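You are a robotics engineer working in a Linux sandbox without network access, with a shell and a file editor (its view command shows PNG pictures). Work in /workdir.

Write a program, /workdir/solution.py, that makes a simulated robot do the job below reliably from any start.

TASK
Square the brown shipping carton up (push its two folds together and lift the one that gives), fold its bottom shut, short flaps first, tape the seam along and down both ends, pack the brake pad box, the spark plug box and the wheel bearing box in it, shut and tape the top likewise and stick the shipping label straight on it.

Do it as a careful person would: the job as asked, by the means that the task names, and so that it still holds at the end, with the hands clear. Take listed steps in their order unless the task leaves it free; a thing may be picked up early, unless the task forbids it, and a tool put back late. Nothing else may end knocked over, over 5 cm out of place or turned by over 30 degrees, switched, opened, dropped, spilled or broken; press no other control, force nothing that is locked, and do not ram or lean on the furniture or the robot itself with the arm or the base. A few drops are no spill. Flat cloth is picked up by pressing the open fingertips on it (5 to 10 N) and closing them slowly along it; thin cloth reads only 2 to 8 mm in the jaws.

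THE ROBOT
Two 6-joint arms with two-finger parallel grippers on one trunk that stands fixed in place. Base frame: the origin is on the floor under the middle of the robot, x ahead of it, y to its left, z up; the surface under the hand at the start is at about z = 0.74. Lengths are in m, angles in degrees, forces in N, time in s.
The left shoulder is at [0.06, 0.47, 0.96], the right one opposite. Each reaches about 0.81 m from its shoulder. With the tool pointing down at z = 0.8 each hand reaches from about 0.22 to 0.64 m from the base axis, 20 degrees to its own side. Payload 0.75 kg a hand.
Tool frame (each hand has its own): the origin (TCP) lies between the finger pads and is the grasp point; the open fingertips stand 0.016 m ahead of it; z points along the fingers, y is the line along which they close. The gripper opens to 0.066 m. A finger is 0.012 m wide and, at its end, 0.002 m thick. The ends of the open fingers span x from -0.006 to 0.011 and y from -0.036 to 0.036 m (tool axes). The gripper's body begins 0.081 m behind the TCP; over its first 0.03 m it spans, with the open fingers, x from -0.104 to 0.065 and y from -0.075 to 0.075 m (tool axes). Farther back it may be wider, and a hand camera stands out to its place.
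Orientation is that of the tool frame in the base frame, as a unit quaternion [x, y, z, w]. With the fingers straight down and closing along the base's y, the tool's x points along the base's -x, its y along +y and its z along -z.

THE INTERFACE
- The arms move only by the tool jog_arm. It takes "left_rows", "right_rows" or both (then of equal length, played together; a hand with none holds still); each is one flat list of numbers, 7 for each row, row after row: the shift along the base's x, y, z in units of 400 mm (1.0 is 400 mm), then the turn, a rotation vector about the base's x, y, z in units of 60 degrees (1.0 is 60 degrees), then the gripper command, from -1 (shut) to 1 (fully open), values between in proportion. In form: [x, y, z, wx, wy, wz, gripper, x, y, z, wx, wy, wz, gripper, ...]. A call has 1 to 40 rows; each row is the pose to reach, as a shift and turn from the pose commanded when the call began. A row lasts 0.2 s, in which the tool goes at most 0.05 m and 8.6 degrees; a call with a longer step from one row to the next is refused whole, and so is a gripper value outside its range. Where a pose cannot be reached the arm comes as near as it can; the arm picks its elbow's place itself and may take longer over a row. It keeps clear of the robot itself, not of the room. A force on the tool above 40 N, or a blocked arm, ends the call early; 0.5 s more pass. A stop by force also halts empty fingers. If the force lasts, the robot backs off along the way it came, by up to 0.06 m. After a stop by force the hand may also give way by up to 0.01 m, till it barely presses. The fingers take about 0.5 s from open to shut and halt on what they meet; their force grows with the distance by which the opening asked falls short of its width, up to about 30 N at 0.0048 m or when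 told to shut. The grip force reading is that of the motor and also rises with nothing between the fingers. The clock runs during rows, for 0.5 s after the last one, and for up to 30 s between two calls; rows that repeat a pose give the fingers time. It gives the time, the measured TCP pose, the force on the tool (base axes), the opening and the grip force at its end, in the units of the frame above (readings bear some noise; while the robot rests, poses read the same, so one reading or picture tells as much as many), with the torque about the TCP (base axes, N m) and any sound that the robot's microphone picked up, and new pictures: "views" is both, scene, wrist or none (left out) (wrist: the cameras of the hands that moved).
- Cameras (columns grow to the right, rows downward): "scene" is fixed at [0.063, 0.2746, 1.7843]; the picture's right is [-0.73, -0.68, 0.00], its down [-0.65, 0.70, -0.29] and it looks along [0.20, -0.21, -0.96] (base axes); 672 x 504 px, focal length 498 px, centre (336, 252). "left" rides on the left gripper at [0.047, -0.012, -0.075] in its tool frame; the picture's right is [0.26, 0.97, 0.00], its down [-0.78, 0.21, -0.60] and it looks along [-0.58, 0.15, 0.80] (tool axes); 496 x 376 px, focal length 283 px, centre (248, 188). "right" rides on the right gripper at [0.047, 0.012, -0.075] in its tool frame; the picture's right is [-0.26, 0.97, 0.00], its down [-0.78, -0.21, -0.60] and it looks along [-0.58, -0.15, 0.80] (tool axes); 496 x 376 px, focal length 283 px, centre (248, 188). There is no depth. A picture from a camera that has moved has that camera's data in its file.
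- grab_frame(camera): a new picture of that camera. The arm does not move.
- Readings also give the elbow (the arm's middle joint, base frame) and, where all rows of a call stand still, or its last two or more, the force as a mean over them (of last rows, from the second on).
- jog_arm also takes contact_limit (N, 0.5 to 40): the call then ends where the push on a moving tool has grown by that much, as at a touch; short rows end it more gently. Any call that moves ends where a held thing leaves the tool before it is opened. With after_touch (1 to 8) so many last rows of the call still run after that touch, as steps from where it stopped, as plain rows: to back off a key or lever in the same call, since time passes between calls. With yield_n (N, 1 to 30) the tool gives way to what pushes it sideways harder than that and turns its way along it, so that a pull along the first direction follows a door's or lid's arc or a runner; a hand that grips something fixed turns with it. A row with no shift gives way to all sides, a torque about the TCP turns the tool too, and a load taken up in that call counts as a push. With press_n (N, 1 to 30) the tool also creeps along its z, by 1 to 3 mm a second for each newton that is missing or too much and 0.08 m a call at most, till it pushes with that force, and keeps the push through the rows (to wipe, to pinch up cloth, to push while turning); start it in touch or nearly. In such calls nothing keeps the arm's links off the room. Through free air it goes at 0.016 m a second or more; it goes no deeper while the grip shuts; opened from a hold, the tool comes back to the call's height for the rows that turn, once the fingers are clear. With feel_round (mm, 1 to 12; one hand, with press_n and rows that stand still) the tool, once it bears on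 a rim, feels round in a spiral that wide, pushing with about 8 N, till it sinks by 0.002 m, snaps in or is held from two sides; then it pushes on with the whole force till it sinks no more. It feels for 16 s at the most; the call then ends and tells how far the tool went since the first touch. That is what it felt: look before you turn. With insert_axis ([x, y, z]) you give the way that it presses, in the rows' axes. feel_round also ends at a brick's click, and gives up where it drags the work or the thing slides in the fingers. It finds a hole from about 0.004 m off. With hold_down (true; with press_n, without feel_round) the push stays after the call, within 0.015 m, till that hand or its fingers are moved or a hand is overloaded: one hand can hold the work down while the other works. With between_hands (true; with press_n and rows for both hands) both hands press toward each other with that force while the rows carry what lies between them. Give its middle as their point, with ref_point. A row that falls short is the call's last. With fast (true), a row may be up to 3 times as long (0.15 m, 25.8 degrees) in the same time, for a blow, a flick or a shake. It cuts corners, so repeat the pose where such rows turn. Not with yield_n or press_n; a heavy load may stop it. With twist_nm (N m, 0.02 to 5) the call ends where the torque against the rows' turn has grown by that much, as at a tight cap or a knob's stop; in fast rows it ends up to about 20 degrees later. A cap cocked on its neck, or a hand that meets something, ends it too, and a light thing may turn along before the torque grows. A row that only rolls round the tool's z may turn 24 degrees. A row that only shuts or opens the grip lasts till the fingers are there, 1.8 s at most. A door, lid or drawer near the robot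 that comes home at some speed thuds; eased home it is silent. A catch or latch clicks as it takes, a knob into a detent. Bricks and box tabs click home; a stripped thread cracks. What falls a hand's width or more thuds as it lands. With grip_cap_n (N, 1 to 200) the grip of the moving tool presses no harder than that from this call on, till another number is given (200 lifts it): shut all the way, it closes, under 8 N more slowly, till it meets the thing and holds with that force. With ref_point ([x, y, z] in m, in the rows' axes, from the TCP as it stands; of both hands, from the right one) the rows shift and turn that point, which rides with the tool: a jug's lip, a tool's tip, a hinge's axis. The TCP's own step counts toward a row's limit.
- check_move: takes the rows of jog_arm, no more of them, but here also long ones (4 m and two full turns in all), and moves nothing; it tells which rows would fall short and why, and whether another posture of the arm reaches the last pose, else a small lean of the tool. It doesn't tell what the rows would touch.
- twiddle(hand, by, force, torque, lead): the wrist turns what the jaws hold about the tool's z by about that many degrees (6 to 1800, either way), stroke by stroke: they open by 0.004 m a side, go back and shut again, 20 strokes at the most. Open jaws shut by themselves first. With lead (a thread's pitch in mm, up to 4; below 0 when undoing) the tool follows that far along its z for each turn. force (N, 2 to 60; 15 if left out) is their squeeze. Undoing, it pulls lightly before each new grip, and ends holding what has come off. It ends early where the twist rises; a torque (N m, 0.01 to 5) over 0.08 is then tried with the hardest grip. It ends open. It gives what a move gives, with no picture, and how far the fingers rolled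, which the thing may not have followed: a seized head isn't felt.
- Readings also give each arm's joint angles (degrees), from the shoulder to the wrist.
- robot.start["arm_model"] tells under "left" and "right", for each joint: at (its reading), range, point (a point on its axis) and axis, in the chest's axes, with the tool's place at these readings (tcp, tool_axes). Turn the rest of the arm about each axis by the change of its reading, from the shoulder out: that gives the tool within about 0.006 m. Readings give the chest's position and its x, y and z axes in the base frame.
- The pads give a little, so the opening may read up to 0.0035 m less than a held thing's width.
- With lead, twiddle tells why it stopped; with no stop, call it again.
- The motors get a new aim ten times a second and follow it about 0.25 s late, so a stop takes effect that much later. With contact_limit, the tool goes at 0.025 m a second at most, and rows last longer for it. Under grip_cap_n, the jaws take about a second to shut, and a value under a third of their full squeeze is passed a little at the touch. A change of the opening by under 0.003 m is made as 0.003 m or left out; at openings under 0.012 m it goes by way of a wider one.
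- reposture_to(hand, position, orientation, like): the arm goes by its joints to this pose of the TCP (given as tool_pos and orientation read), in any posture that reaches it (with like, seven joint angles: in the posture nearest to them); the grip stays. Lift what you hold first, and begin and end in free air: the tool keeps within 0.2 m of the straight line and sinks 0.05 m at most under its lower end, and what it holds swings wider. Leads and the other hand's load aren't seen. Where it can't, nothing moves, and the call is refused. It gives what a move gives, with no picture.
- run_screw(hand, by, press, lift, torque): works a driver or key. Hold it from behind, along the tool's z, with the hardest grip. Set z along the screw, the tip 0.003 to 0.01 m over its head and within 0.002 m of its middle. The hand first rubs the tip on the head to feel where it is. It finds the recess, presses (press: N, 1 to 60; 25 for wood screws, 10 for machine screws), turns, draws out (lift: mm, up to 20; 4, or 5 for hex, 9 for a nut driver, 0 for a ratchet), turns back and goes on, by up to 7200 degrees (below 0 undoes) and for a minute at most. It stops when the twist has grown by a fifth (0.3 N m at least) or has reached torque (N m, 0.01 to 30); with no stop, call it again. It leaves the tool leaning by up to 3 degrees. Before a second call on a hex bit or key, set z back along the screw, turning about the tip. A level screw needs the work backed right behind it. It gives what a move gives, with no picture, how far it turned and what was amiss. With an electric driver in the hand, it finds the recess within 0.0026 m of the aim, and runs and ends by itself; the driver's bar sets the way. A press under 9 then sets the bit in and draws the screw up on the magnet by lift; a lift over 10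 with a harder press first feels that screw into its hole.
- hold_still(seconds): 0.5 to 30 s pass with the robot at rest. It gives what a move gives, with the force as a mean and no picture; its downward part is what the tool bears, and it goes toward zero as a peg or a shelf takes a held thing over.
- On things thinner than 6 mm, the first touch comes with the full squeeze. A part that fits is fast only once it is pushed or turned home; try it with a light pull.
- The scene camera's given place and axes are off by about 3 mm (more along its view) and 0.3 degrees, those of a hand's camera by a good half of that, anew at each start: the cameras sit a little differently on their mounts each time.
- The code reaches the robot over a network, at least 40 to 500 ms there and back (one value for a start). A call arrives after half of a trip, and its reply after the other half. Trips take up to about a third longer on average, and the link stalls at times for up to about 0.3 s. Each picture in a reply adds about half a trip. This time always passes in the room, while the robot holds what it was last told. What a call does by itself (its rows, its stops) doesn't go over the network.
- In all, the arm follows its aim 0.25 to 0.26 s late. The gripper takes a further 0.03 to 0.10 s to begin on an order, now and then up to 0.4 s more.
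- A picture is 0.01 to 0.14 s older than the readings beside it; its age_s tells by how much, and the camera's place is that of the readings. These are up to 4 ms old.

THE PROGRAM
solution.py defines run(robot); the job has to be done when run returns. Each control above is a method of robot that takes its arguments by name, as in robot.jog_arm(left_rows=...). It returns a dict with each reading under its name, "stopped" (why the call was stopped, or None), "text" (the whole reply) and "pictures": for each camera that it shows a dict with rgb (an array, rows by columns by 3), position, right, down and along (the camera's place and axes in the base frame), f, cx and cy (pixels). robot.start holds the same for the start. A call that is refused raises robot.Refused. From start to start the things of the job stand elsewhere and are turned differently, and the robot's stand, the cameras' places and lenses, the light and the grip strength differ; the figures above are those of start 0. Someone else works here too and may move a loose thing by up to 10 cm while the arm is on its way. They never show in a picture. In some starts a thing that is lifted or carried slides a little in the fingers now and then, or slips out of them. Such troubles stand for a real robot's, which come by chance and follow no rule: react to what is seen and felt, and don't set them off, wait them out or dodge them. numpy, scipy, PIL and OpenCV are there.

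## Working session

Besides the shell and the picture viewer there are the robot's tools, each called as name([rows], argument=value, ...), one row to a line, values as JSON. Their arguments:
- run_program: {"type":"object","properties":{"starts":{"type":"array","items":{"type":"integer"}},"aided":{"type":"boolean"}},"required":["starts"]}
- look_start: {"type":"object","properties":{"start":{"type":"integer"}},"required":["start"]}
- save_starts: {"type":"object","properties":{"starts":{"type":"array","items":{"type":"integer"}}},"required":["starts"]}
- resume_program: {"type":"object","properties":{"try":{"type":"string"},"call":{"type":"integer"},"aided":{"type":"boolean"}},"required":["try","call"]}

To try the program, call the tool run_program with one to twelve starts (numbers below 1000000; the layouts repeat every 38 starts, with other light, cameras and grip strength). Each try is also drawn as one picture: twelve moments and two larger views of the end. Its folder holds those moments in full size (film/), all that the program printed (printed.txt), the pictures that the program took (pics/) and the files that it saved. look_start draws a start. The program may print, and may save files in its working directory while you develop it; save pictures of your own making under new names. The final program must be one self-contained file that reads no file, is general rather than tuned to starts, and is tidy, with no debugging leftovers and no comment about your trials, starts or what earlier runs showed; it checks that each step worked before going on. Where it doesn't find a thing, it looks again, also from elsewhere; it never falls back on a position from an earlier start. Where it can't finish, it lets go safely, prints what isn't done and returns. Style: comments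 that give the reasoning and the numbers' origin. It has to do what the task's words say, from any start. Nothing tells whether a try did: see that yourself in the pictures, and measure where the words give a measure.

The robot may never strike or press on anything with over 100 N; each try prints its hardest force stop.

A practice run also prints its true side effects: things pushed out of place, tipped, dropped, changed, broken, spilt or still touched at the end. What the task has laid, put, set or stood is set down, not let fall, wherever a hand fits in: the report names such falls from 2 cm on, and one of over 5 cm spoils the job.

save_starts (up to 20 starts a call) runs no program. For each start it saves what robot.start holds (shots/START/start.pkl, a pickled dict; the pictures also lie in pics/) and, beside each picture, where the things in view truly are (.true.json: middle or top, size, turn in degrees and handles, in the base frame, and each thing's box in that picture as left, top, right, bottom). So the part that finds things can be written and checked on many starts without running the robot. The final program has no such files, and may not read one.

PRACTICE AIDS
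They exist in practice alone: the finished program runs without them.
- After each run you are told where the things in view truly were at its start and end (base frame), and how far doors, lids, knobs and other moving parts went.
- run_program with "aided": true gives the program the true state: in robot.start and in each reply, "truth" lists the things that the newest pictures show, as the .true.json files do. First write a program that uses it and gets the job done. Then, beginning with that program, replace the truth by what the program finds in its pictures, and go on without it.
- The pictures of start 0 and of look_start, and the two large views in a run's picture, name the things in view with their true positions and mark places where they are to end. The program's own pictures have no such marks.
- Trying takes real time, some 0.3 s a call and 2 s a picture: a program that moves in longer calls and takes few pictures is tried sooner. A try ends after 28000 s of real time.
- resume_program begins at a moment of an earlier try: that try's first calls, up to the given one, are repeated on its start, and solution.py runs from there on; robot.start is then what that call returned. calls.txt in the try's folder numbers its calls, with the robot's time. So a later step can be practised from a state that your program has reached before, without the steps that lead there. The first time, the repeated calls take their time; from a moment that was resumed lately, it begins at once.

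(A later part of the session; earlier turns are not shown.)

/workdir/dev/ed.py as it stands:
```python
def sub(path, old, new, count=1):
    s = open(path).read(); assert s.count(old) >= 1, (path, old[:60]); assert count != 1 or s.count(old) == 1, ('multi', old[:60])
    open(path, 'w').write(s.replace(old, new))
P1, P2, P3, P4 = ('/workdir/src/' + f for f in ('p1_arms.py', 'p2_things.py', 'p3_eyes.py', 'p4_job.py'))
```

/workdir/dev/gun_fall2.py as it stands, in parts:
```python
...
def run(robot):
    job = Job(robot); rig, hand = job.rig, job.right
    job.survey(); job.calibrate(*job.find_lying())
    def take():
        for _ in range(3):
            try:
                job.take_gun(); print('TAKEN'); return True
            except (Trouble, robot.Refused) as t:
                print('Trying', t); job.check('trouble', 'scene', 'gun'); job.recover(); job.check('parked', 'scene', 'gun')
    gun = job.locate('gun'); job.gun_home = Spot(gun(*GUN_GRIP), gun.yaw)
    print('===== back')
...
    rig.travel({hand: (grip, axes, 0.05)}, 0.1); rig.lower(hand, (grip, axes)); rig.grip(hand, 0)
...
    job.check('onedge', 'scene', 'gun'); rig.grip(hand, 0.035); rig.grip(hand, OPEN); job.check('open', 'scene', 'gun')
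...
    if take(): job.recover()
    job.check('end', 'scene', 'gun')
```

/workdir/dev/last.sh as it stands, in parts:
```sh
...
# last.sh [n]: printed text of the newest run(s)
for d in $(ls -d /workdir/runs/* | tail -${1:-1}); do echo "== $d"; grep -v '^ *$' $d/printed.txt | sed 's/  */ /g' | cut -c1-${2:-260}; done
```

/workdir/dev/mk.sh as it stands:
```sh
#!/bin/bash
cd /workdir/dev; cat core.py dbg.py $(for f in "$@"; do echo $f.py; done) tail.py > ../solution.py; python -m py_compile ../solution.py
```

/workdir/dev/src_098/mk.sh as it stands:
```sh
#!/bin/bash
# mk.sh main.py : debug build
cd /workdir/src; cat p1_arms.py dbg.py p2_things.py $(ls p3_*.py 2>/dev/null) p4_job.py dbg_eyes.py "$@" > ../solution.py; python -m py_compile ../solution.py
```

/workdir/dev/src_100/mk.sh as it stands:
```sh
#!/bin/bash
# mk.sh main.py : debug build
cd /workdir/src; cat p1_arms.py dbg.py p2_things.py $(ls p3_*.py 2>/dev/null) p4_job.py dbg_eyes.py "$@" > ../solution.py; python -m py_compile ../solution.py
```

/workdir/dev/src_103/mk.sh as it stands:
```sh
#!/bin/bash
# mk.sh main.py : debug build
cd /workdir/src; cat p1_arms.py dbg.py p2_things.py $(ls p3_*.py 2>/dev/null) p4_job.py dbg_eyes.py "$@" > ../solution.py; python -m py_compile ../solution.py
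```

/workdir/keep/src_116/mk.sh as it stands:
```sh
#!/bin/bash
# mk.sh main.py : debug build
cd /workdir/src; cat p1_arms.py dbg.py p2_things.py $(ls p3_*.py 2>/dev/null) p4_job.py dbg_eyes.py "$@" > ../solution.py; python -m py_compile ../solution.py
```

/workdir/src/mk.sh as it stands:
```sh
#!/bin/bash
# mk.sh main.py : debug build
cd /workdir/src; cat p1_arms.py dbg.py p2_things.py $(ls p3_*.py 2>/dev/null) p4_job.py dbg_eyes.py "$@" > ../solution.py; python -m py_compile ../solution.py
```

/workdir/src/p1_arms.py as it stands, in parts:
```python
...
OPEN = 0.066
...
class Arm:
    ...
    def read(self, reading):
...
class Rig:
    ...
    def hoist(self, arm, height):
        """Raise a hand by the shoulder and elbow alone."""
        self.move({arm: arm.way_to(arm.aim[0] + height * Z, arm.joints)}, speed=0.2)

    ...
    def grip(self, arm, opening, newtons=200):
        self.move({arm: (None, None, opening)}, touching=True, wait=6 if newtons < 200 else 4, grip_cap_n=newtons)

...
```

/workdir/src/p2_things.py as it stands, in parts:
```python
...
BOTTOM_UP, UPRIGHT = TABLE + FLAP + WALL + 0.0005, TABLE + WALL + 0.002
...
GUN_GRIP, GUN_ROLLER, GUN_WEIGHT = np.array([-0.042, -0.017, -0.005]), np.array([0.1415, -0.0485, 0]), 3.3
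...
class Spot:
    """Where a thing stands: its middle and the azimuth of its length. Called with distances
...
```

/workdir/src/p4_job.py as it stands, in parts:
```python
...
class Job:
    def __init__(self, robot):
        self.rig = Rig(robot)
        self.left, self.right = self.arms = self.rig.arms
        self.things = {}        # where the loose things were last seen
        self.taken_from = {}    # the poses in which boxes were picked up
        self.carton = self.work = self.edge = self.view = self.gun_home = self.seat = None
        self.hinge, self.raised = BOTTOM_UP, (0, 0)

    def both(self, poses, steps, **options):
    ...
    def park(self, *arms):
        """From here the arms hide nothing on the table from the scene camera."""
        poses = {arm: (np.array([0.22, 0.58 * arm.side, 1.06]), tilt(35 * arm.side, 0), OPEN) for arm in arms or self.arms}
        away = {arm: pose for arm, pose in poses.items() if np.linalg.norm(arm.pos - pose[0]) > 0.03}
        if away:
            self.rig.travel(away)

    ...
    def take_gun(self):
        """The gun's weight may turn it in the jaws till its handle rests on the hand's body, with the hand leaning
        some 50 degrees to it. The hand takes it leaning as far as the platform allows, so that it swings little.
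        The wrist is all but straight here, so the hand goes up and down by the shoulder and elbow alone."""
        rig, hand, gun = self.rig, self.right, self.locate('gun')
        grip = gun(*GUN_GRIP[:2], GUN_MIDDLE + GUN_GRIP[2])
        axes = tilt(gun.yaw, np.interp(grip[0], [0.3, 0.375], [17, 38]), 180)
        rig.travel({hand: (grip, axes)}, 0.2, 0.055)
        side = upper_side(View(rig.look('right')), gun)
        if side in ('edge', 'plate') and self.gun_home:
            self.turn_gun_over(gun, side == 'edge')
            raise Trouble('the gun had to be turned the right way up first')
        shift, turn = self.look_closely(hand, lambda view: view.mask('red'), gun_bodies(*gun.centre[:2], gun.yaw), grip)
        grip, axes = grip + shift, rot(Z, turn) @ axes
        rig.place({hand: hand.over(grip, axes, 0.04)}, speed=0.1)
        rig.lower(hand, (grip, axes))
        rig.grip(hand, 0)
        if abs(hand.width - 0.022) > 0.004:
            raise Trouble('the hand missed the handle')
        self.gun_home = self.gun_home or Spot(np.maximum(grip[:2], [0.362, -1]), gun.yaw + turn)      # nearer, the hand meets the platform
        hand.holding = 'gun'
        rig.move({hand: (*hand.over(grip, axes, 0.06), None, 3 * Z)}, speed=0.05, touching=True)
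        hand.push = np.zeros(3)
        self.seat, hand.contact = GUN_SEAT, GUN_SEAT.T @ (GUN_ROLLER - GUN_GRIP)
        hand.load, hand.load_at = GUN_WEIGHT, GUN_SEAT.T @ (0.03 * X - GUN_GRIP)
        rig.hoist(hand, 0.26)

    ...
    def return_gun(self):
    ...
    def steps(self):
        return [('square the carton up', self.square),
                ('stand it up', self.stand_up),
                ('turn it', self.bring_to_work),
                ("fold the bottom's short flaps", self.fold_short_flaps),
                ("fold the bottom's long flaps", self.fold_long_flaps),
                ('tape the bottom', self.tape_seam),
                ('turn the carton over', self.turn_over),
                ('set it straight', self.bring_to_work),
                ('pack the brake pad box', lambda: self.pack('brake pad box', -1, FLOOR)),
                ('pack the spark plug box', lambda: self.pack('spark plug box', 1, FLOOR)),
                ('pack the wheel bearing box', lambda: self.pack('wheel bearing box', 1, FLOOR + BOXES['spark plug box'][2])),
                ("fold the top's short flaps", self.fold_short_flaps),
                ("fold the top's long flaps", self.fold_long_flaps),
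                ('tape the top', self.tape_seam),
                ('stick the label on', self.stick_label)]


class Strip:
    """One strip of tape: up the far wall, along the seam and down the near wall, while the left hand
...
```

View /tmp/m1.png

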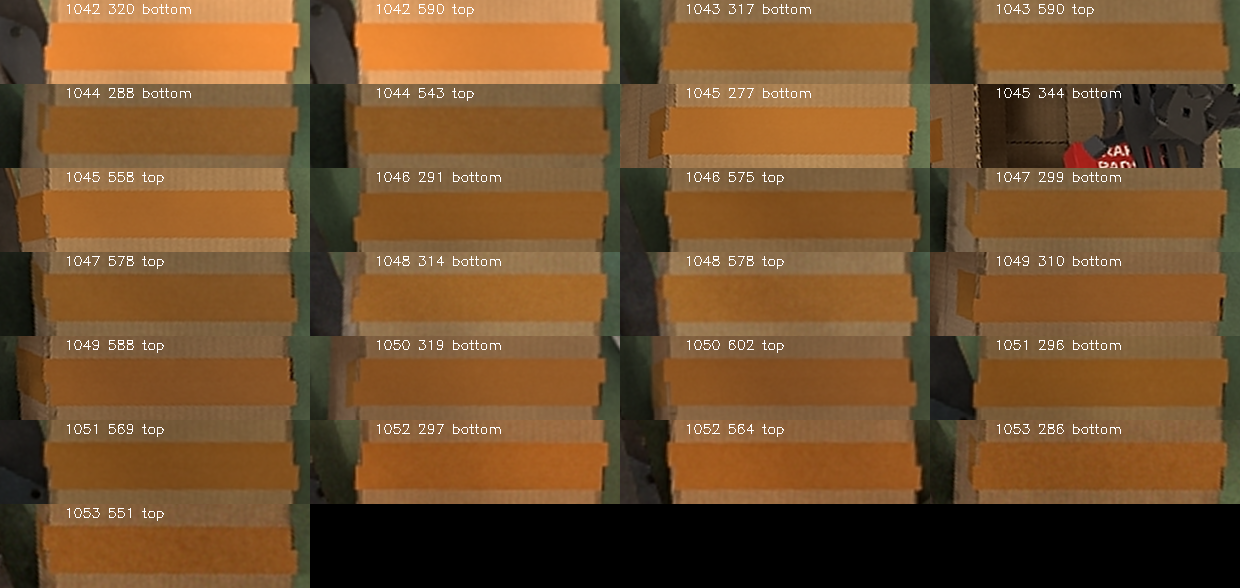

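View /tmp/m.png

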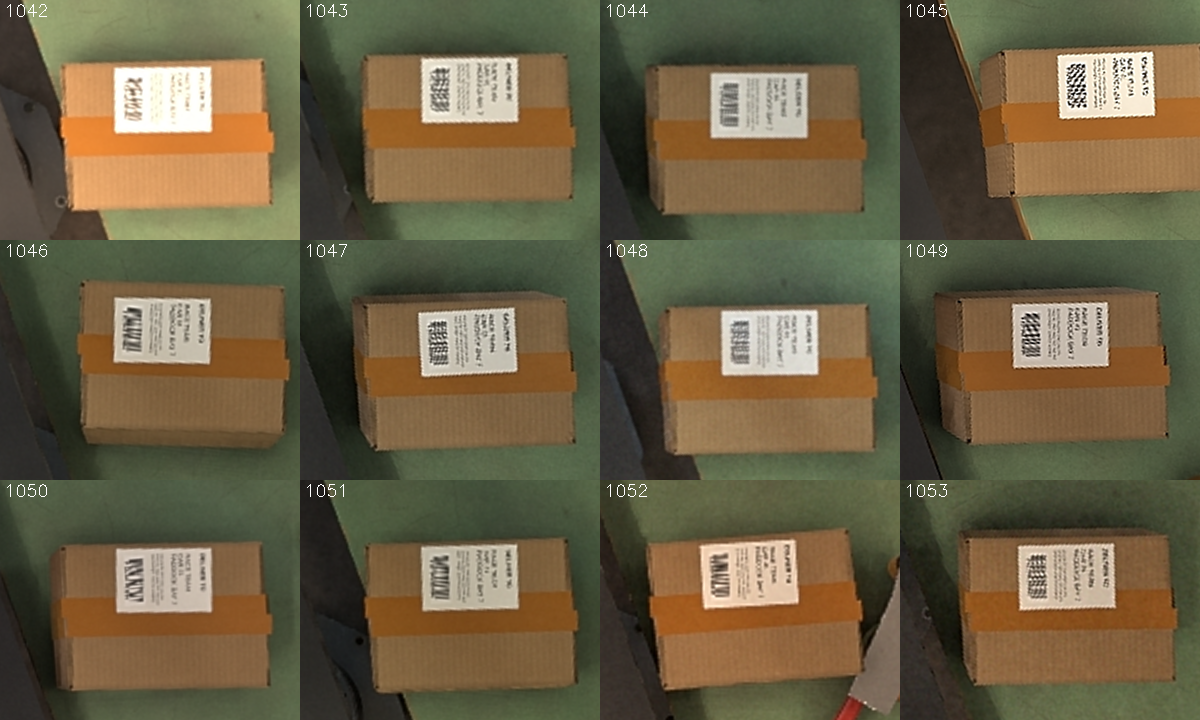

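```bash
cd /workdir && ls runs/116_start1045/pics | grep png | awk -F_ '$1>325 && $1<400' | tr '\n' ' '; sed -n '338,352p' runs/116_start1045/calls.txt | cut -c1-150; python - <<'E'
import cv2, numpy as np, glob
P = [p for p in sorted(glob.glob('runs/116_start1045/pics/*.png')) if 333 < int(p.split('/')[-1][:3]) < 375]
ims = []
for p in P[:8]:
    im = cv2.resize(cv2.imread(p), (336, 252), interpolation=cv2.INTER_AREA); cv2.putText(im, p.split('/')[-1], (4, 14), 0, 0.5, (0, 255, 255)); ims.append(im)
ims += [ims[0] * 0] * (8 - len(ims))
cv2.imwrite('/tmp/m.png', np.vstack([np.hstack(ims[:4]), np.hstack(ims[4:])]))
E
```

```text
328_scene.png 330_left.png 334_left.png 344_scene.png 359_scene.png 360_scene.png 364_left.png 373_scene.png 388_scene.png 389_scene.png 393_right.png 338 838.5 s jog_arm
339 842.4 s jog_arm
340 842.6 s grab_frame
341 844.0 s jog_arm
342 845.2 s jog_arm
343 847.5 s jog_arm
344 848.7 s jog_arm
345 849.8 s jog_arm
346 850.9 s jog_arm
347 852.3 s jog_arm
348 853.4 s jog_arm
349 854.5 s jog_arm
350 855.5 s jog_arm
351 857.1 s jog_arm
352 859.0 s jog_arm
```

View /tmp/m.png

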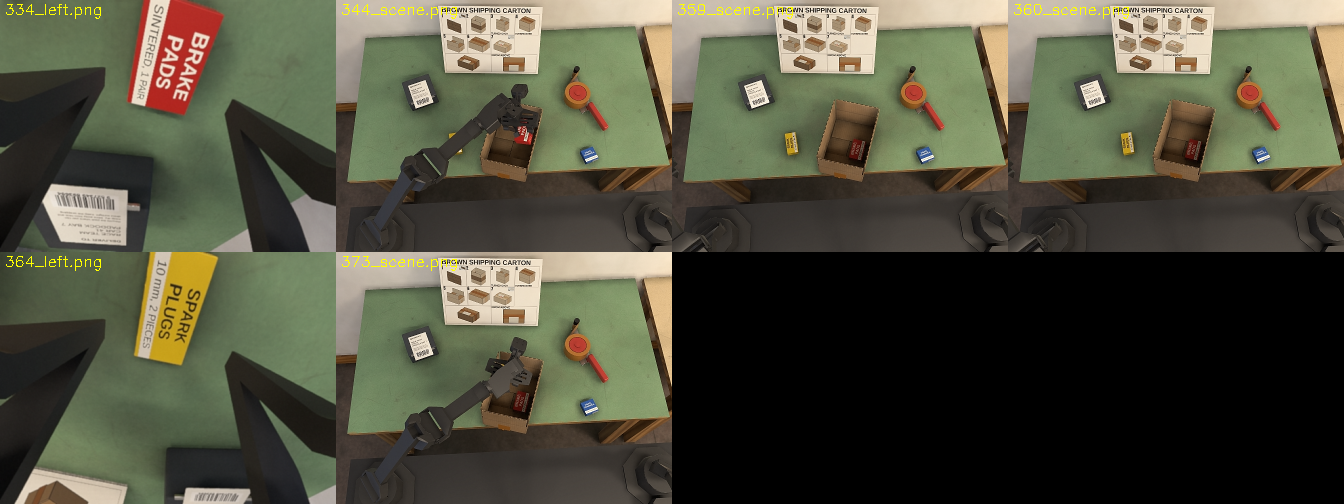

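View /workdir/runs/116_start1052/film.png

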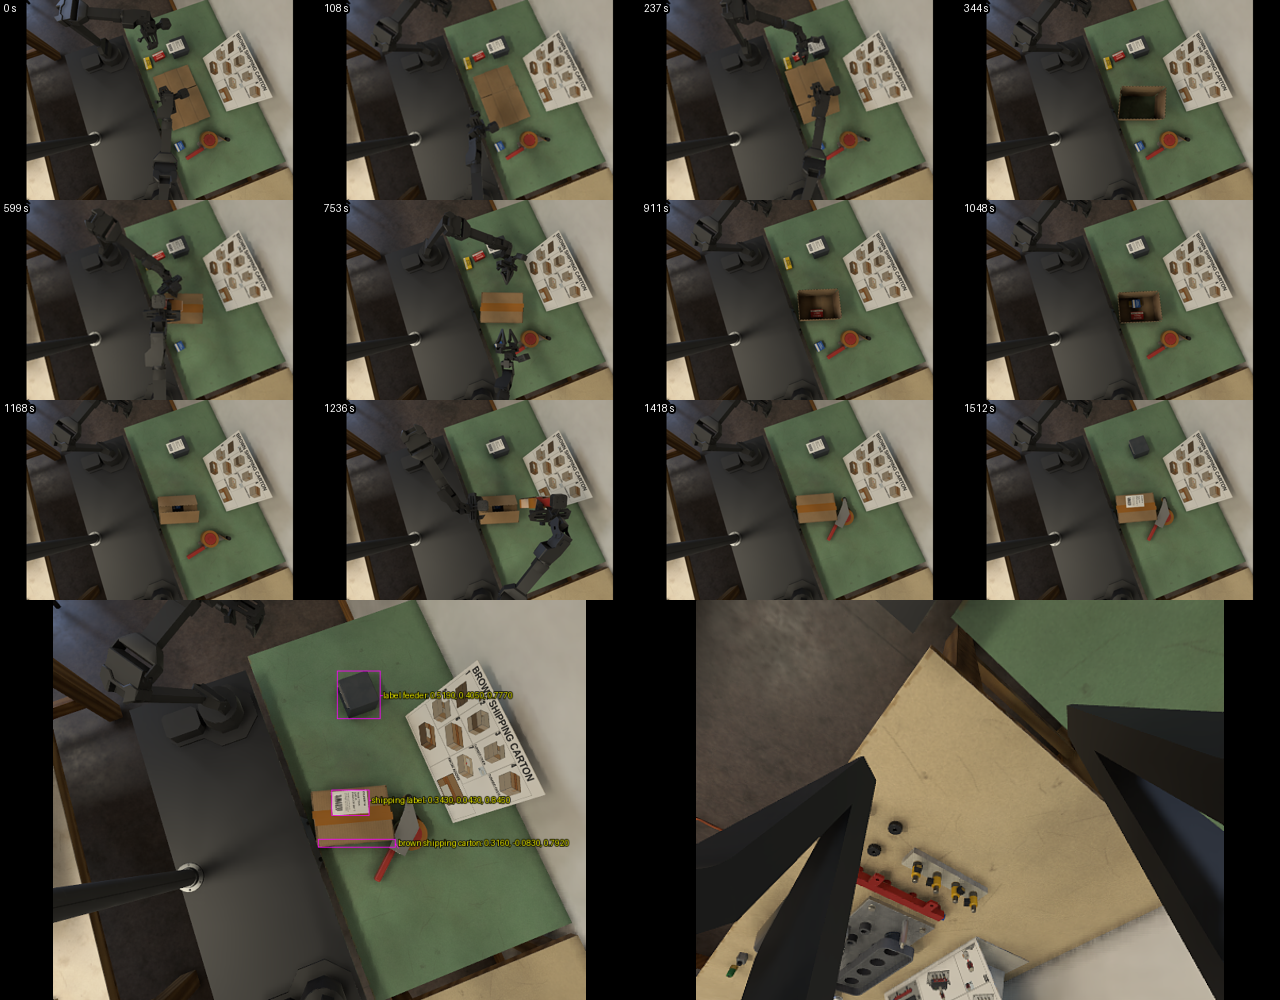

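```bash
cd /workdir && python - <<'E'
exec(open('/workdir/dev/ed.py').read())
sub(P4, "        self.hinge, self.raised = BOTTOM_UP, (0, 0)\n", "        self.hinge, self.raised, self.gun_away = BOTTOM_UP, (0, 0), False\n")
sub(P4, "        hand.holding = 'gun'\n", "        hand.holding, self.gun_away = 'gun', True\n")
sub(P4, """        rig.grip(hand, OPEN)
        rig.hoist(hand, 0.2)

""", """        rig.grip(hand, OPEN)
        self.gun_away = False
        rig.hoist(hand, 0.2)

    def tidy_gun(self):
        \"\"\"For when it has slipped out of the hand on its way back.\"\"\"
        if self.gun_away:
            self.take_gun()
            self.return_gun()
            self.park()

""")
sub(P4, """                ('turn the carton over', self.turn_over),
""", """                ('put the gun down', self.tidy_gun),
                ('turn the carton over', self.turn_over),
""")
sub(P4, """                ('stick the label on', self.stick_label)]""", """                ('stick the label on', self.stick_label),
                ('put the gun back', self.tidy_gun)]""")
E
cat src/dbg.py | sed -n 1,48p | grep -n "def guarded" -A16; cat dev/gun_fall2.py | head -30; tail -2 runs/116_start1052/calls.txt
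```

```text
35:def guarded(f):
36-    def run(robot):
37-        try: f(robot)
38-        except Exception: print(traceback.format_exc()[-900:])
39-        pickle.dump(SHOTS, open('truths.pkl', 'wb')); pickle.dump(DATA, open('data.pkl', 'wb')); print('\n' * 3 + ' ' * 3000)
40-    return run
41-_look = Rig.look
42-def look(self, camera='scene'):
43-    real, box = self.robot, []
44-    self.robot = type('R', (), {'grab_frame': staticmethod(lambda **k: box.append(real.grab_frame(**k)) or box[0])})
45-    try: p = _look(self, camera)
46-    finally: self.robot = real
47-    self.last = {**box[0], 'pictures': {camera: p}}; return p
48-Rig.look = look
@guarded
def run(robot):
    job = Job(robot); rig, hand = job.rig, job.right
    job.survey(); job.calibrate(*job.find_lying())
    def take():
        for _ in range(3):
            try:
                job.take_gun(); print('TAKEN'); return True
            except (Trouble, robot.Refused) as t:
                print('Trying', t); job.check('trouble', 'scene', 'gun'); job.recover(); job.check('parked', 'scene', 'gun')
    gun = job.locate('gun'); job.gun_home = Spot(gun(*GUN_GRIP), gun.yaw)
    print('===== back')
    grip, axes = gun(GUN_END, -0.017, GUN_MIDDLE + 0.006), tilt(gun.yaw, 0)
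    rig.travel({hand: (grip, axes, 0.05)}, 0.1); rig.lower(hand, (grip, axes)); rig.grip(hand, 0)
    rig.move({hand: [(grip + 0.04 * Z, None), (grip + 0.056 * Z - 0.03 * gun.v, rot(gun.u, 92) @ axes)]}, speed=0.04, turn=20, touching=True)
    job.check('onedge', 'scene', 'gun'); rig.grip(hand, 0.035); rig.grip(hand, OPEN); job.check('open', 'scene', 'gun')
    rig.move({hand: (hand.aim[0] - 0.09 * gun.v, None)}, speed=0.24); job.check('letgo', 'scene', 'gun'); job.recover(); job.check('edge', 'scene', 'gun')
    if take(): job.recover()
    job.check('end', 'scene', 'gun')
558 1511.0 s jog_arm
559 1511.5 s grab_frame
```

```bash
cd /workdir && cat > dev/tidy.py <<'E'
_run = run
@guarded
def run(robot):
    def steps(job):
        job.hinge, job.carton, job.gun_away = UPRIGHT, Spot((0.34, 0), -18), True
        job.gun_home = Spot(Spot((0.432, -0.281), 10)(*GUN_GRIP), 10)
        return [('put the gun back', job.tidy_gun), ('look', lambda: job.check('end', 'scene', 'gun'))]
    Job.steps = steps; _run(robot)
E
src/mk.sh /workdir/dev/tidy.py
```

```text
(no output)
```

resume_program(try="116_start1052", call=559, aided=true)

```text
start 1052: the program ran to its end; ended at 1525 s after 29 calls; force stops 0; side effects: none; picture: runs/117_start1052/film.png
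truly, at the start (base frame, m): brown shipping carton middle [0.408, 0.155, 0.742], turned -90.0 degrees; brake pad box middle [0.367, 0.402, 0.755], turned -174.0 degrees; brown shipping carton inside top [0.363, 0.155, 0.828], turned -90.0 degrees; spark plug box middle [0.273, 0.38, 0.752], turned -94.0 degrees; wheel bearing box middle [0.273, -0.24, 0.752], turned -84.0 degrees; shipping label middle [0.493, 0.405, 0.815], turned -90.0 degrees; brown shipping carton back bottom flap middle [0.314, -0.015, 0.752], turned to 0.0 degrees (shut 90.0, open 0.0); brown shipping carton front bottom flap middle [0.314, 0.155, 0.742], turned to 0.0 degrees (shut 90.0, open 0.0); brown shipping carton back wall middle [0.408, -0.015, 0.752], turned to 178.0 degrees (shut 90.0, open 0.0); brown shipping carton left bottom flap middle [0.318, 0.19, 0.749], turned to 0.0 degrees (shut 90.0, open 0.0); brown shipping carton left wall middle [0.408, 0.19, 0.749], turned to 2.0 degrees (shut 90.0, open 0.0); brown shipping carton back top flap middle [0.502, -0.015, 0.752], turned to 0.0 degrees (shut 90.0, open 0.0); brown shipping carton front top flap middle [0.502, 0.155, 0.742], turned to 0.0 degrees (shut 90.0, open 0.0); brown shipping carton left top flap middle [0.498, 0.19, 0.749], turned to 0.0 degrees (shut 90.0, open 0.0); label feeder middle [0.519, 0.405, 0.777], turned -90.0 degrees; red tape gun middle [0.432, -0.281, 0.769], turned 10.0 degrees
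truly, at the end (base frame, m): brown shipping carton middle [0.28, -0.186, 0.792], turned 149.0 degrees; brake pad box middle [0.367, 0.402, 0.755], turned -174.0 degrees; spark plug box middle [0.273, 0.38, 0.752], turned -94.0 degrees; wheel bearing box middle [0.273, -0.24, 0.752], turned -84.0 degrees; shipping label middle [0.493, 0.405, 0.815], turned -90.0 degrees; label feeder middle [0.519, 0.405, 0.777], turned -90.0 degrees
truly, parts that move: brown shipping carton back bottom flap turns from 90 (shut) to 0 (open) degrees: 0 at the start, -1.5 to 90.4 on the way, 90.1 at the end; brown shipping carton front bottom flap turns from 90 (shut) to 0 (open) degrees: 0 at the start, -2.2 to 90.4 on the way, 90.1 at the end; brown shipping carton back wall turns from 90 (shut) to 0 (open) degrees: 178 at the start, 45 to 178 on the way, 92.2 at the end; brown shipping carton left bottom flap turns from 90 (shut) to 0 (open) degrees: 0 at the start, 0 to 153.8 on the way, 89.8 at the end; brown shipping carton left wall turns from 90 (shut) to 0 (open) degrees: 2 at the start, 2 to 135 on the way, 87.8 at the end; brown shipping carton back top flap turns from 90 (shut) to 0 (open) degrees: 0 at the start, -4.7 to 18.2 on the way, 2.6 at the end; brown shipping carton front top flap turns from 90 (shut) to 0 (open) degrees: 0 at the start, 0 to 142.2 on the way, 91.7 at the end; brown shipping carton left top flap turns from 90 (shut) to 0 (open) degrees: 0 at the start, -5.4 to 1.9 on the way, 1.3 at the end
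```

```bash
cd /workdir; grep -H "left the tool" runs/1{00,01,03,04,05,06,07,08,15,16}_start*/printed.txt | grep Trying | sed -E 's/runs\///; s/\/printed.txt:Trying to//; s/: the held.*//' ; ls -d runs/1{00,01,03,05,06,07,08,15,16}_start* | wc -l
```

```text
101_start1 tape the top: stopped in row 4 (right hand)
103_start1 tape the top: stopped in row 7 (right hand)
103_start10 tape the top: stopped in row 4 (right hand)
103_start11 let go: stopped in row 4 (right hand)
104_start1: stopped in row 4 (right hand)
104_start7: stopped in row 6 (right hand)
105_start27 pack the wheel bearing box: stopped in row 5 (right hand)
106_start20 let go: stopped in row 10 (right hand)
106_start29 pack the spark plug box: stopped in row 5 (left hand)
106_start34 let go: stopped in row 13 (right hand)
107_start1031 pack the wheel bearing box: stopped in row 8 (right hand)
107_start1034 tape the bottom: stopped in row 7 (right hand)
107_start1035 tape the bottom: stopped in row 12 (right hand)
107_start1036 tape the bottom: stopped in row 7 (right hand)
107_start1036 tape the top: stopped in row 7 (right hand)
107_start1037 pack the spark plug box: stopped in row 4 (left hand)
108_start1 pack the brake pad box: stopped in row 6 (left hand)
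108_start1026 pack the spark plug box: stopped in row 6 (left hand)
116_start1045 pack the brake pad box: stopped in row 4 (left hand)
116_start1052 let go: stopped in row 8 (right hand)
92
```

```bash
cd /workdir && cat > dev/dropper.py <<'E'
_run = run
@guarded
def run(robot):
    rng = np.random.default_rng(int(abs(robot.start['right_tool_pos'][0]) * 1e5)); armed = []
    class R:
        def __getattr__(self, k): return getattr(robot, k)
        def jog_arm(self, **k):
            if armed != ['laid', 'go']: return robot.jog_arm(**k)
            armed.clear(); rows = np.reshape(k['right_rows'], (-1, 7)); n = min(int(rng.choice([4, 6, 8, 10, 13])), len(rows))
            rows = np.vstack([rows[:n]] + [np.r_[rows[n - 1, :6], 1]] * 4); print('DROP row', n)
            return {**robot.jog_arm(right_rows=rows.ravel().tolist()), 'stopped': f'stopped in row {n} (right hand): the held thing left the tool'}
    lay, back = Strip.lay, Job.return_gun
    def lay2(self): lay(self); armed[:] = ['laid']
    def back2(self):
        if armed: armed.append('go')
        back(self)
    Strip.lay, Job.return_gun = lay2, back2
    _run(R())
E
src/mk.sh /workdir/dev/dropper.py
```

```text
(no output)
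```

run_program(starts=[28,30,31,33,35,37], aided=true)

```text
start 28: the program ran to its end; ended at 691 s after 328 calls; force stops 0; side effects: none; picture: runs/118_start28/film.png
truly, at the start (base frame, m): brown shipping carton middle [0.46, 0.05, 0.742], turned -101.0 degrees; brake pad box middle [0.38, 0.39, 0.755], turned 51.0 degrees; brown shipping carton inside top [0.416, 0.059, 0.828], turned -101.0 degrees; spark plug box middle [0.311, 0.248, 0.752], turned 145.0 degrees; wheel bearing box middle [0.259, -0.297, 0.752], turned -91.0 degrees; shipping label middle [0.536, 0.366, 0.815], turned -59.0 degrees; brown shipping carton back bottom flap middle [0.334, -0.098, 0.752], turned to 0.0 degrees (shut 90.0, open 0.0); brown shipping carton back wall middle [0.426, -0.116, 0.752], turned to 178.0 degrees (shut 90.0, open 0.0); brown shipping carton front bottom flap middle [0.368, 0.069, 0.742], turned to 0.0 degrees (shut 90.0, open 0.0); brown shipping carton left bottom flap middle [0.378, 0.103, 0.749], turned to 0.0 degrees (shut 90.0, open 0.0); label feeder middle [0.558, 0.38, 0.777], turned -59.0 degrees; brown shipping carton left wall middle [0.466, 0.085, 0.749], turned to 2.0 degrees (shut 90.0, open 0.0); brown shipping carton back top flap middle [0.518, -0.134, 0.752], turned to 0.0 degrees (shut 90.0, open 0.0); brown shipping carton front top flap middle [0.552, 0.032, 0.742], turned to 0.0 degrees (shut 90.0, open 0.0); brown shipping carton left top flap middle [0.555, 0.067, 0.749], turned to 0.0 degrees (shut 90.0, open 0.0); red tape gun middle [0.463, -0.338, 0.769], turned 0.0 degrees
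truly, at the end (base frame, m): brown shipping carton middle [0.607, -0.253, 0.876], turned 29.0 degrees; brake pad box middle [0.38, 0.39, 0.755], turned 51.0 degrees; brown shipping carton inside top [0.565, -0.177, 0.921], turned 29.0 degrees; spark plug box middle [0.311, 0.248, 0.752], turned 145.0 degrees; wheel bearing box middle [0.259, -0.297, 0.752], turned -91.0 degrees; shipping label middle [0.536, 0.366, 0.815], turned -59.0 degrees
truly, parts that move: brown shipping carton back bottom flap turns from 90 (shut) to 0 (open) degrees: 0 at the start, -2.5 to 90.4 on the way, 90.4 at the end; brown shipping carton back wall turns from 90 (shut) to 0 (open) degrees: 178 at the start, 45 to 178 on the way, 92.2 at the end; brown shipping carton front bottom flap turns from 90 (shut) to 0 (open) degrees: 0 at the start, -3.8 to 90.4 on the way, 90.3 at the end; brown shipping carton left bottom flap turns from 90 (shut) to 0 (open) degrees: 0 at the start, 0 to 154.3 on the way, 94.2 at the end; brown shipping carton left wall turns from 90 (shut) to 0 (open) degrees: 2 at the start, 2 to 135 on the way, 87.8 at the end; brown shipping carton back top flap turns from 90 (shut) to 0 (open) degrees: 0 at the start, -0.4 to 7.3 on the way, -0.3 at the end; brown shipping carton front top flap turns from 90 (shut) to 0 (open) degrees: 0 at the start, -1.4 to 3 on the way, 2.9 at the end; brown shipping carton left top flap turns from 90 (shut) to 0 (open) degrees: 0 at the start, 0 to 0 on the way, 0 at the end

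start 30: the program ran to its end; ended at 660 s after 314 calls; force stops 0; side effects: none; picture: runs/118_start30/film.png
truly, at the start (base frame, m): brake pad box middle [0.472, 0.331, 0.755], turned 81.0 degrees; brown shipping carton inside top [0.418, 0.046, 0.828], turned -102.0 degrees; spark plug box middle [0.361, 0.251, 0.752], turned -162.0 degrees; wheel bearing box middle [0.308, -0.284, 0.752], turned -65.0 degrees; shipping label middle [0.59, 0.329, 0.815], turned -69.0 degrees; brown shipping carton back bottom flap middle [0.335, -0.11, 0.752], turned to 0.0 degrees (shut 90.0, open 0.0); brown shipping carton back wall middle [0.427, -0.129, 0.752], turned to 178.0 degrees (shut 90.0, open 0.0); brown shipping carton front bottom flap middle [0.37, 0.056, 0.742], turned to 0.0 degrees (shut 90.0, open 0.0); brown shipping carton left bottom flap middle [0.381, 0.09, 0.749], turned to 0.0 degrees (shut 90.0, open 0.0); brown shipping carton left wall middle [0.469, 0.072, 0.749], turned to 2.0 degrees (shut 90.0, open 0.0); brown shipping carton back top flap middle [0.519, -0.148, 0.752], turned to 0.0 degrees (shut 90.0, open 0.0); brown shipping carton front top flap middle [0.554, 0.018, 0.742], turned to 0.0 degrees (shut 90.0, open 0.0); brown shipping carton left top flap middle [0.557, 0.053, 0.749], turned to 0.0 degrees (shut 90.0, open 0.0); label feeder middle [0.614, 0.339, 0.777], turned -69.0 degrees; red tape gun middle [0.479, -0.34, 0.769], turned 13.0 degrees; leaflet middle [0.773, -0.117, 0.873], turned -94.0 degrees
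truly, at the end (base frame, m): brake pad box middle [0.472, 0.331, 0.755], turned 81.0 degrees; brown shipping carton inside top [0.559, -0.098, 0.921], turned 3.0 degrees; spark plug box middle [0.361, 0.251, 0.752], turned -162.0 degrees; wheel bearing box middle [0.308, -0.284, 0.752], turned -65.0 degrees; shipping label middle [0.59, 0.329, 0.815], turned -69.0 degrees
truly, parts that move: brown shipping carton back bottom flap turns from 90 (shut) to 0 (open) degrees: 0 at the start, -1 to 90.4 on the way, 90.4 at the end; brown shipping carton back wall turns from 90 (shut) to 0 (open) degrees: 178 at the start, 45 to 178 on the way, 92.2 at the end; brown shipping carton front bottom flap turns from 90 (shut) to 0 (open) degrees: 0 at the start, -1.5 to 90.4 on the way, 90.3 at the end; brown shipping carton left bottom flap turns from 90 (shut) to 0 (open) degrees: 0 at the start, 0 to 153.9 on the way, 93.7 at the end; brown shipping carton left wall turns from 90 (shut) to 0 (open) degrees: 2 at the start, 2 to 135 on the way, 87.9 at the end; brown shipping carton back top flap turns from 90 (shut) to 0 (open) degrees: 0 at the start, -4.3 to 5.4 on the way, -0.4 at the end; brown shipping carton front top flap turns from 90 (shut) to 0 (open) degrees: 0 at the start, -1.4 to 3 on the way, 3 at the end; brown shipping carton left top flap turns from 90 (shut) to 0 (open) degrees: 0 at the start, 0 to 0 on the way, -0 at the end

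start 31: the program ran to its end; ended at 662 s after 322 calls; force stops 0; side effects: none; picture: runs/118_start31/film.png
truly, at the start (base frame, m): brown shipping carton middle [0.449, 0.052, 0.742], turned -109.0 degrees; brake pad box middle [0.396, 0.29, 0.755], turned 151.0 degrees; brown shipping carton inside top [0.406, 0.067, 0.828], turned -109.0 degrees; spark plug box middle [0.37, 0.416, 0.752], turned 0.0 degrees; wheel bearing box middle [0.32, -0.315, 0.752], turned -79.0 degrees; shipping label middle [0.551, 0.316, 0.815], turned -73.0 degrees; brown shipping carton back bottom flap middle [0.304, -0.077, 0.752], turned to 0.0 degrees (shut 90.0, open 0.0); brown shipping carton back wall middle [0.392, -0.108, 0.752], turned to 178.0 degrees (shut 90.0, open 0.0); brown shipping carton front bottom flap middle [0.36, 0.083, 0.742], turned to 0.0 degrees (shut 90.0, open 0.0); brown shipping carton left bottom flap middle [0.375, 0.115, 0.749], turned to 0.0 degrees (shut 90.0, open 0.0); brown shipping carton left wall middle [0.46, 0.085, 0.749], turned to 2.0 degrees (shut 90.0, open 0.0); brown shipping carton back top flap middle [0.481, -0.139, 0.752], turned to 0.0 degrees (shut 90.0, open 0.0); label feeder middle [0.576, 0.323, 0.777], turned -73.0 degrees; brown shipping carton front top flap middle [0.537, 0.021, 0.742], turned to 0.0 degrees (shut 90.0, open 0.0); brown shipping carton left top flap middle [0.545, 0.056, 0.749], turned to 0.0 degrees (shut 90.0, open 0.0); red tape gun middle [0.506, -0.298, 0.769], turned 1.0 degrees
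truly, at the end (base frame, m): brown shipping carton middle [0.598, -0.237, 0.876], turned 18.0 degrees; brake pad box middle [0.417, 0.287, 0.755], turned 151.0 degrees; brown shipping carton inside top [0.57, -0.155, 0.921], turned 18.0 degrees; spark plug box middle [0.37, 0.416, 0.752], turned 0.0 degrees; wheel bearing box middle [0.319, -0.316, 0.752], turned -80.0 degrees; shipping label middle [0.551, 0.316, 0.815], turned -73.0 degrees
truly, parts that move: brown shipping carton back bottom flap turns from 90 (shut) to 0 (open) degrees: 0 at the start, -2.9 to 90.4 on the way, 90.3 at the end; brown shipping carton back wall turns from 90 (shut) to 0 (open) degrees: 178 at the start, 45 to 178 on the way, 92.2 at the end; brown shipping carton front bottom flap turns from 90 (shut) to 0 (open) degrees: 0 at the start, -4.8 to 90.4 on the way, 90.3 at the end; brown shipping carton left bottom flap turns from 90 (shut) to 0 (open) degrees: 0 at the start, 0 to 154 on the way, 94 at the end; brown shipping carton left wall turns from 90 (shut) to 0 (open) degrees: 2 at the start, 2 to 135 on the way, 87.8 at the end; brown shipping carton back top flap turns from 90 (shut) to 0 (open) degrees: 0 at the start, -1 to 2.1 on the way, -1 at the end; brown shipping carton front top flap turns from 90 (shut) to 0 (open) degrees: 0 at the start, -0.7 to 3.9 on the way, 0.7 at the end; brown shipping carton left top flap turns from 90 (shut) to 0 (open) degrees: 0 at the start, 0 to 0 on the way, 0 at the end

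start 33: the program ran to its end; ended at 654 s after 311 calls; force stops 0; side effects: none; picture: runs/118_start33/film.png
truly, at the start (base frame, m): brown shipping carton middle [0.458, 0.205, 0.742], turned -90.0 degrees; brake pad box middle [0.416, 0.474, 0.755], turned -166.0 degrees; brown shipping carton inside top [0.413, 0.205, 0.828], turned -90.0 degrees; spark plug box middle [0.385, 0.379, 0.752], turned -132.0 degrees; wheel bearing box middle [0.323, -0.19, 0.752], turned -84.0 degrees; shipping label middle [0.543, 0.455, 0.815], turned -90.0 degrees; brown shipping carton back bottom flap middle [0.364, 0.035, 0.752], turned to 0.0 degrees (shut 90.0, open 0.0); brown shipping carton back wall middle [0.458, 0.035, 0.752], turned to 178.0 degrees (shut 90.0, open 0.0); brown shipping carton front bottom flap middle [0.364, 0.205, 0.742], turned to 0.0 degrees (shut 90.0, open 0.0); brown shipping carton left bottom flap middle [0.368, 0.24, 0.749], turned to 0.0 degrees (shut 90.0, open 0.0); brown shipping carton back top flap middle [0.552, 0.035, 0.752], turned to 0.0 degrees (shut 90.0, open 0.0); brown shipping carton left wall middle [0.458, 0.24, 0.749], turned to 2.0 degrees (shut 90.0, open 0.0); red tape gun middle [0.482, -0.231, 0.769], turned 10.0 degrees; brown shipping carton front top flap middle [0.552, 0.205, 0.742], turned to 0.0 degrees (shut 90.0, open 0.0); brown shipping carton left top flap middle [0.548, 0.24, 0.749], turned to 0.0 degrees (shut 90.0, open 0.0); label feeder middle [0.569, 0.455, 0.777], turned -90.0 degrees
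truly, at the end (base frame, m): brown shipping carton middle [0.531, -0.192, 0.876], turned -18.0 degrees; brake pad box middle [0.416, 0.474, 0.755], turned -166.0 degrees; brown shipping carton inside top [0.558, -0.11, 0.921], turned -18.0 degrees; spark plug box middle [0.385, 0.379, 0.752], turned -132.0 degrees; wheel bearing box middle [0.324, -0.194, 0.752], turned -86.0 degrees; shipping label middle [0.543, 0.455, 0.815], turned -90.0 degrees
truly, parts that move: brown shipping carton back bottom flap turns from 90 (shut) to 0 (open) degrees: 0 at the start, -1.6 to 90.4 on the way, 90.3 at the end; brown shipping carton back wall turns from 90 (shut) to 0 (open) degrees: 178 at the start, 45 to 178 on the way, 92.2 at the end; brown shipping carton front bottom flap turns from 90 (shut) to 0 (open) degrees: 0 at the start, -2.1 to 90.4 on the way, 90.3 at the end; brown shipping carton left bottom flap turns from 90 (shut) to 0 (open) degrees: 0 at the start, 0 to 153.7 on the way, 97.6 at the end; brown shipping carton back top flap turns from 90 (shut) to 0 (open) degrees: 0 at the start, -0.4 to 3.9 on the way, -0.4 at the end; brown shipping carton left wall turns from 90 (shut) to 0 (open) degrees: 2 at the start, 2 to 135 on the way, 88 at the end; brown shipping carton front top flap turns from 90 (shut) to 0 (open) degrees: 0 at the start, -1.1 to 3.4 on the way, 1.2 at the end; brown shipping carton left top flap turns from 90 (shut) to 0 (open) degrees: 0 at the start, 0 to 0 on the way, -0 at the end

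start 35: the program ran to its end; ended at 1188 s after 486 calls; force stops 0; side effects: sp gun is still touched; picture: runs/118_start35/film.png
truly, at the start (base frame, m): brake pad box middle [0.393, 0.245, 0.755], turned -7.0 degrees; brown shipping carton inside top [0.325, 0.044, 0.828], turned -90.0 degrees; spark plug box middle [0.374, 0.333, 0.752], turned 21.0 degrees; wheel bearing box middle [0.319, -0.288, 0.752], turned -70.0 degrees; shipping label middle [0.629, 0.292, 0.815], turned -60.0 degrees; brown shipping carton back bottom flap middle [0.274, -0.125, 0.752], turned to 0.0 degrees (shut 90.0, open 0.0); brown shipping carton back wall middle [0.368, -0.126, 0.752], turned to 178.0 degrees (shut 90.0, open 0.0); brown shipping carton front bottom flap middle [0.276, 0.044, 0.742], turned to 0.0 degrees (shut 90.0, open 0.0); brown shipping carton left bottom flap middle [0.28, 0.08, 0.749], turned to 0.0 degrees (shut 90.0, open 0.0); brown shipping carton left wall middle [0.37, 0.079, 0.749], turned to 2.0 degrees (shut 90.0, open 0.0); brown shipping carton back top flap middle [0.462, -0.127, 0.752], turned to 0.0 degrees (shut 90.0, open 0.0); label feeder middle [0.652, 0.305, 0.777], turned -60.0 degrees; brown shipping carton front top flap middle [0.463, 0.043, 0.742], turned to 0.0 degrees (shut 90.0, open 0.0); brown shipping carton left top flap middle [0.46, 0.078, 0.749], turned to 0.0 degrees (shut 90.0, open 0.0)
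truly, at the end (base frame, m): brown shipping carton middle [0.315, -0.073, 0.876], turned -20.0 degrees; brake pad box middle [0.404, 0.259, 0.755], turned -6.0 degrees; brown shipping carton inside top [0.345, 0.008, 0.921], turned -20.0 degrees; spark plug box middle [0.374, 0.333, 0.752], turned 21.0 degrees; wheel bearing box middle [0.303, -0.3, 0.752], turned -72.0 degrees; shipping label middle [0.629, 0.292, 0.815], turned -60.0 degrees
truly, parts that move: brown shipping carton back bottom flap turns from 90 (shut) to 0 (open) degrees: 0 at the start, -4.1 to 90.4 on the way, 90.4 at the end; brown shipping carton back wall turns from 90 (shut) to 0 (open) degrees: 178 at the start, 45 to 178 on the way, 92.2 at the end; brown shipping carton front bottom flap turns from 90 (shut) to 0 (open) degrees: 0 at the start, -5.6 to 90.5 on the way, 90.5 at the end; brown shipping carton left bottom flap turns from 90 (shut) to 0 (open) degrees: 0 at the start, 0 to 154.8 on the way, 97.3 at the end; brown shipping carton left wall turns from 90 (shut) to 0 (open) degrees: 2 at the start, 2 to 135 on the way, 87.8 at the end; brown shipping carton back top flap turns from 90 (shut) to 0 (open) degrees: 0 at the start, -0.4 to 6.4 on the way, 1.4 at the end; brown shipping carton front top flap turns from 90 (shut) to 0 (open) degrees: 0 at the start, -1.5 to 3.3 on the way, 0.8 at the end; brown shipping carton left top flap turns from 90 (shut) to 0 (open) degrees: 0 at the start, 0 to 1.2 on the way, 1.2 at the end

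start 37: the program ran to its end; ended at 643 s after 325 calls; force stops 0; side effects: sp gun is still touched; picture: runs/118_start37/film.png
truly, at the start (base frame, m): brown shipping carton middle [0.458, 0.155, 0.742], turned -90.0 degrees; brake pad box middle [0.441, 0.342, 0.755], turned 59.0 degrees; brown shipping carton inside top [0.413, 0.155, 0.828], turned -90.0 degrees; spark plug box middle [0.397, 0.471, 0.752], turned -15.0 degrees; wheel bearing box middle [0.323, -0.24, 0.752], turned -84.0 degrees; shipping label middle [0.543, 0.405, 0.815], turned -90.0 degrees; brown shipping carton back bottom flap middle [0.364, -0.015, 0.752], turned to 0.0 degrees (shut 90.0, open 0.0); brown shipping carton back wall middle [0.458, -0.015, 0.752], turned to 178.0 degrees (shut 90.0, open 0.0); brown shipping carton front bottom flap middle [0.364, 0.155, 0.742], turned to 0.0 degrees (shut 90.0, open 0.0); brown shipping carton left bottom flap middle [0.368, 0.19, 0.749], turned to 0.0 degrees (shut 90.0, open 0.0); brown shipping carton left wall middle [0.458, 0.19, 0.749], turned to 2.0 degrees (shut 90.0, open 0.0); brown shipping carton back top flap middle [0.552, -0.015, 0.752], turned to 0.0 degrees (shut 90.0, open 0.0); label feeder middle [0.569, 0.405, 0.777], turned -90.0 degrees; brown shipping carton front top flap middle [0.552, 0.155, 0.742], turned to 0.0 degrees (shut 90.0, open 0.0); brown shipping carton left top flap middle [0.548, 0.19, 0.749], turned to 0.0 degrees (shut 90.0, open 0.0); red tape gun middle [0.482, -0.281, 0.769], turned 10.0 degrees
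truly, at the end (base frame, m): brown shipping carton middle [0.613, -0.202, 0.876], turned 11.0 degrees; brake pad box middle [0.441, 0.342, 0.755], turned 59.0 degrees; brown shipping carton inside top [0.597, -0.117, 0.921], turned 11.0 degrees; spark plug box middle [0.397, 0.471, 0.752], turned -15.0 degrees; wheel bearing box middle [0.323, -0.24, 0.752], turned -84.0 degrees; shipping label middle [0.543, 0.405, 0.815], turned -90.0 degrees
truly, parts that move: brown shipping carton back bottom flap turns from 90 (shut) to 0 (open) degrees: 0 at the start, -1.5 to 90.4 on the way, 90.3 at the end; brown shipping carton back wall turns from 90 (shut) to 0 (open) degrees: 178 at the start, 45 to 178 on the way, 92.3 at the end; brown shipping carton front bottom flap turns from 90 (shut) to 0 (open) degrees: 0 at the start, -1.9 to 90.4 on the way, 90.3 at the end; brown shipping carton left bottom flap turns from 90 (shut) to 0 (open) degrees: 0 at the start, 0 to 154.5 on the way, 94.3 at the end; brown shipping carton left wall turns from 90 (shut) to 0 (open) degrees: 2 at the start, 2 to 135 on the way, 87.8 at the end; brown shipping carton back top flap turns from 90 (shut) to 0 (open) degrees: 0 at the start, -0.9 to 6.3 on the way, -0.9 at the end; brown shipping carton front top flap turns from 90 (shut) to 0 (open) degrees: 0 at the start, -1.2 to 3.7 on the way, 0.8 at the end; brown shipping carton left top flap turns from 90 (shut) to 0 (open) degrees: 0 at the start, 0 to 0 on the way, -0 at the end
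```

```bash
cd /workdir; for s in 28 30 31 33 35 37; do echo "## $s $(grep -E '^DROP|^Trying|^Not done|Error' runs/118_start$s/printed.txt | sed 's/Trying to //' | cut -c1-75 | uniq -c | tr -s ' ' | tr '\n' '|')"; done; python - <<'E'
import cv2, numpy as np, glob
ims = []
for s in (28, 30, 31, 33, 35, 37):
    P = sorted(glob.glob(f'runs/118_start{s}/pics/*_scene.png')); ims.append(cv2.resize(cv2.imread(P[-1]), (420, 315), interpolation=cv2.INTER_AREA))
cv2.imwrite('/tmp/m.png', np.vstack([np.hstack(ims[:3]), np.hstack(ims[3:])]))
E
awk '$2>1340 && $2<1420' runs/116_start1052/calls.txt | tail -22 | awk '{printf "%s:%s%s ", $1, $2, ($4=="jog_arm"?"":"P")}'
```

```text
## 28  1 DROP row 8| 1 let go: stopped in row 8 (right hand): the held thing left the tool.| 6 tape the bottom: the carton does not stand as it should.| 1 Not done: tape the bottom; put the gun down; turn the carton over; set it s|
## 30  1 DROP row 8| 1 let go: stopped in row 8 (right hand): the held thing left the tool.| 6 tape the bottom: the carton does not stand as it should.| 1 Not done: tape the bottom; put the gun down; turn the carton over; set it s|
## 31  1 DROP row 6| 1 let go: stopped in row 6 (right hand): the held thing left the tool.| 6 tape the bottom: the carton does not stand as it should.| 1 Not done: tape the bottom; put the gun down; turn the carton over; set it s|
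## 33  1 DROP row 13| 1 let go: stopped in row 13 (right hand): the held thing left the tool.| 6 tape the bottom: the carton does not stand as it should.| 1 Not done: tape the bottom; put the gun down; turn the carton over; set it s|
## 35  1 DROP row 13| 1 let go: stopped in row 13 (right hand): the held thing left the tool.| 6 put the gun down: the gun is not to be seen.| 1 Not done: put the gun down; turn the carton over; set it straight; pack the|
## 37  1 DROP row 10| 1 let go: stopped in row 10 (right hand): the held thing left the tool.| 1 tape the bottom: the tape does not cover the seam.| 5 tape the bottom: the carton does not stand as it should.| 1 Not done: tape the bottom; put the gun down; turn the carton over; set it s|
508:1342.7 509:1344.1 510:1347.5 511:1351.3 512:1354.9 513:1363.6 514:1366.8 515:1368.8 516:1370.1 517:1379.4 518:1384.0 519:1385.2 520:1394.7 521:1396.4 522:1399.5 523:1401.5 524:1403.1 525:1404.9 526:1414.1 527:1416.9 528:1417.4P 529:1418.3P 
```

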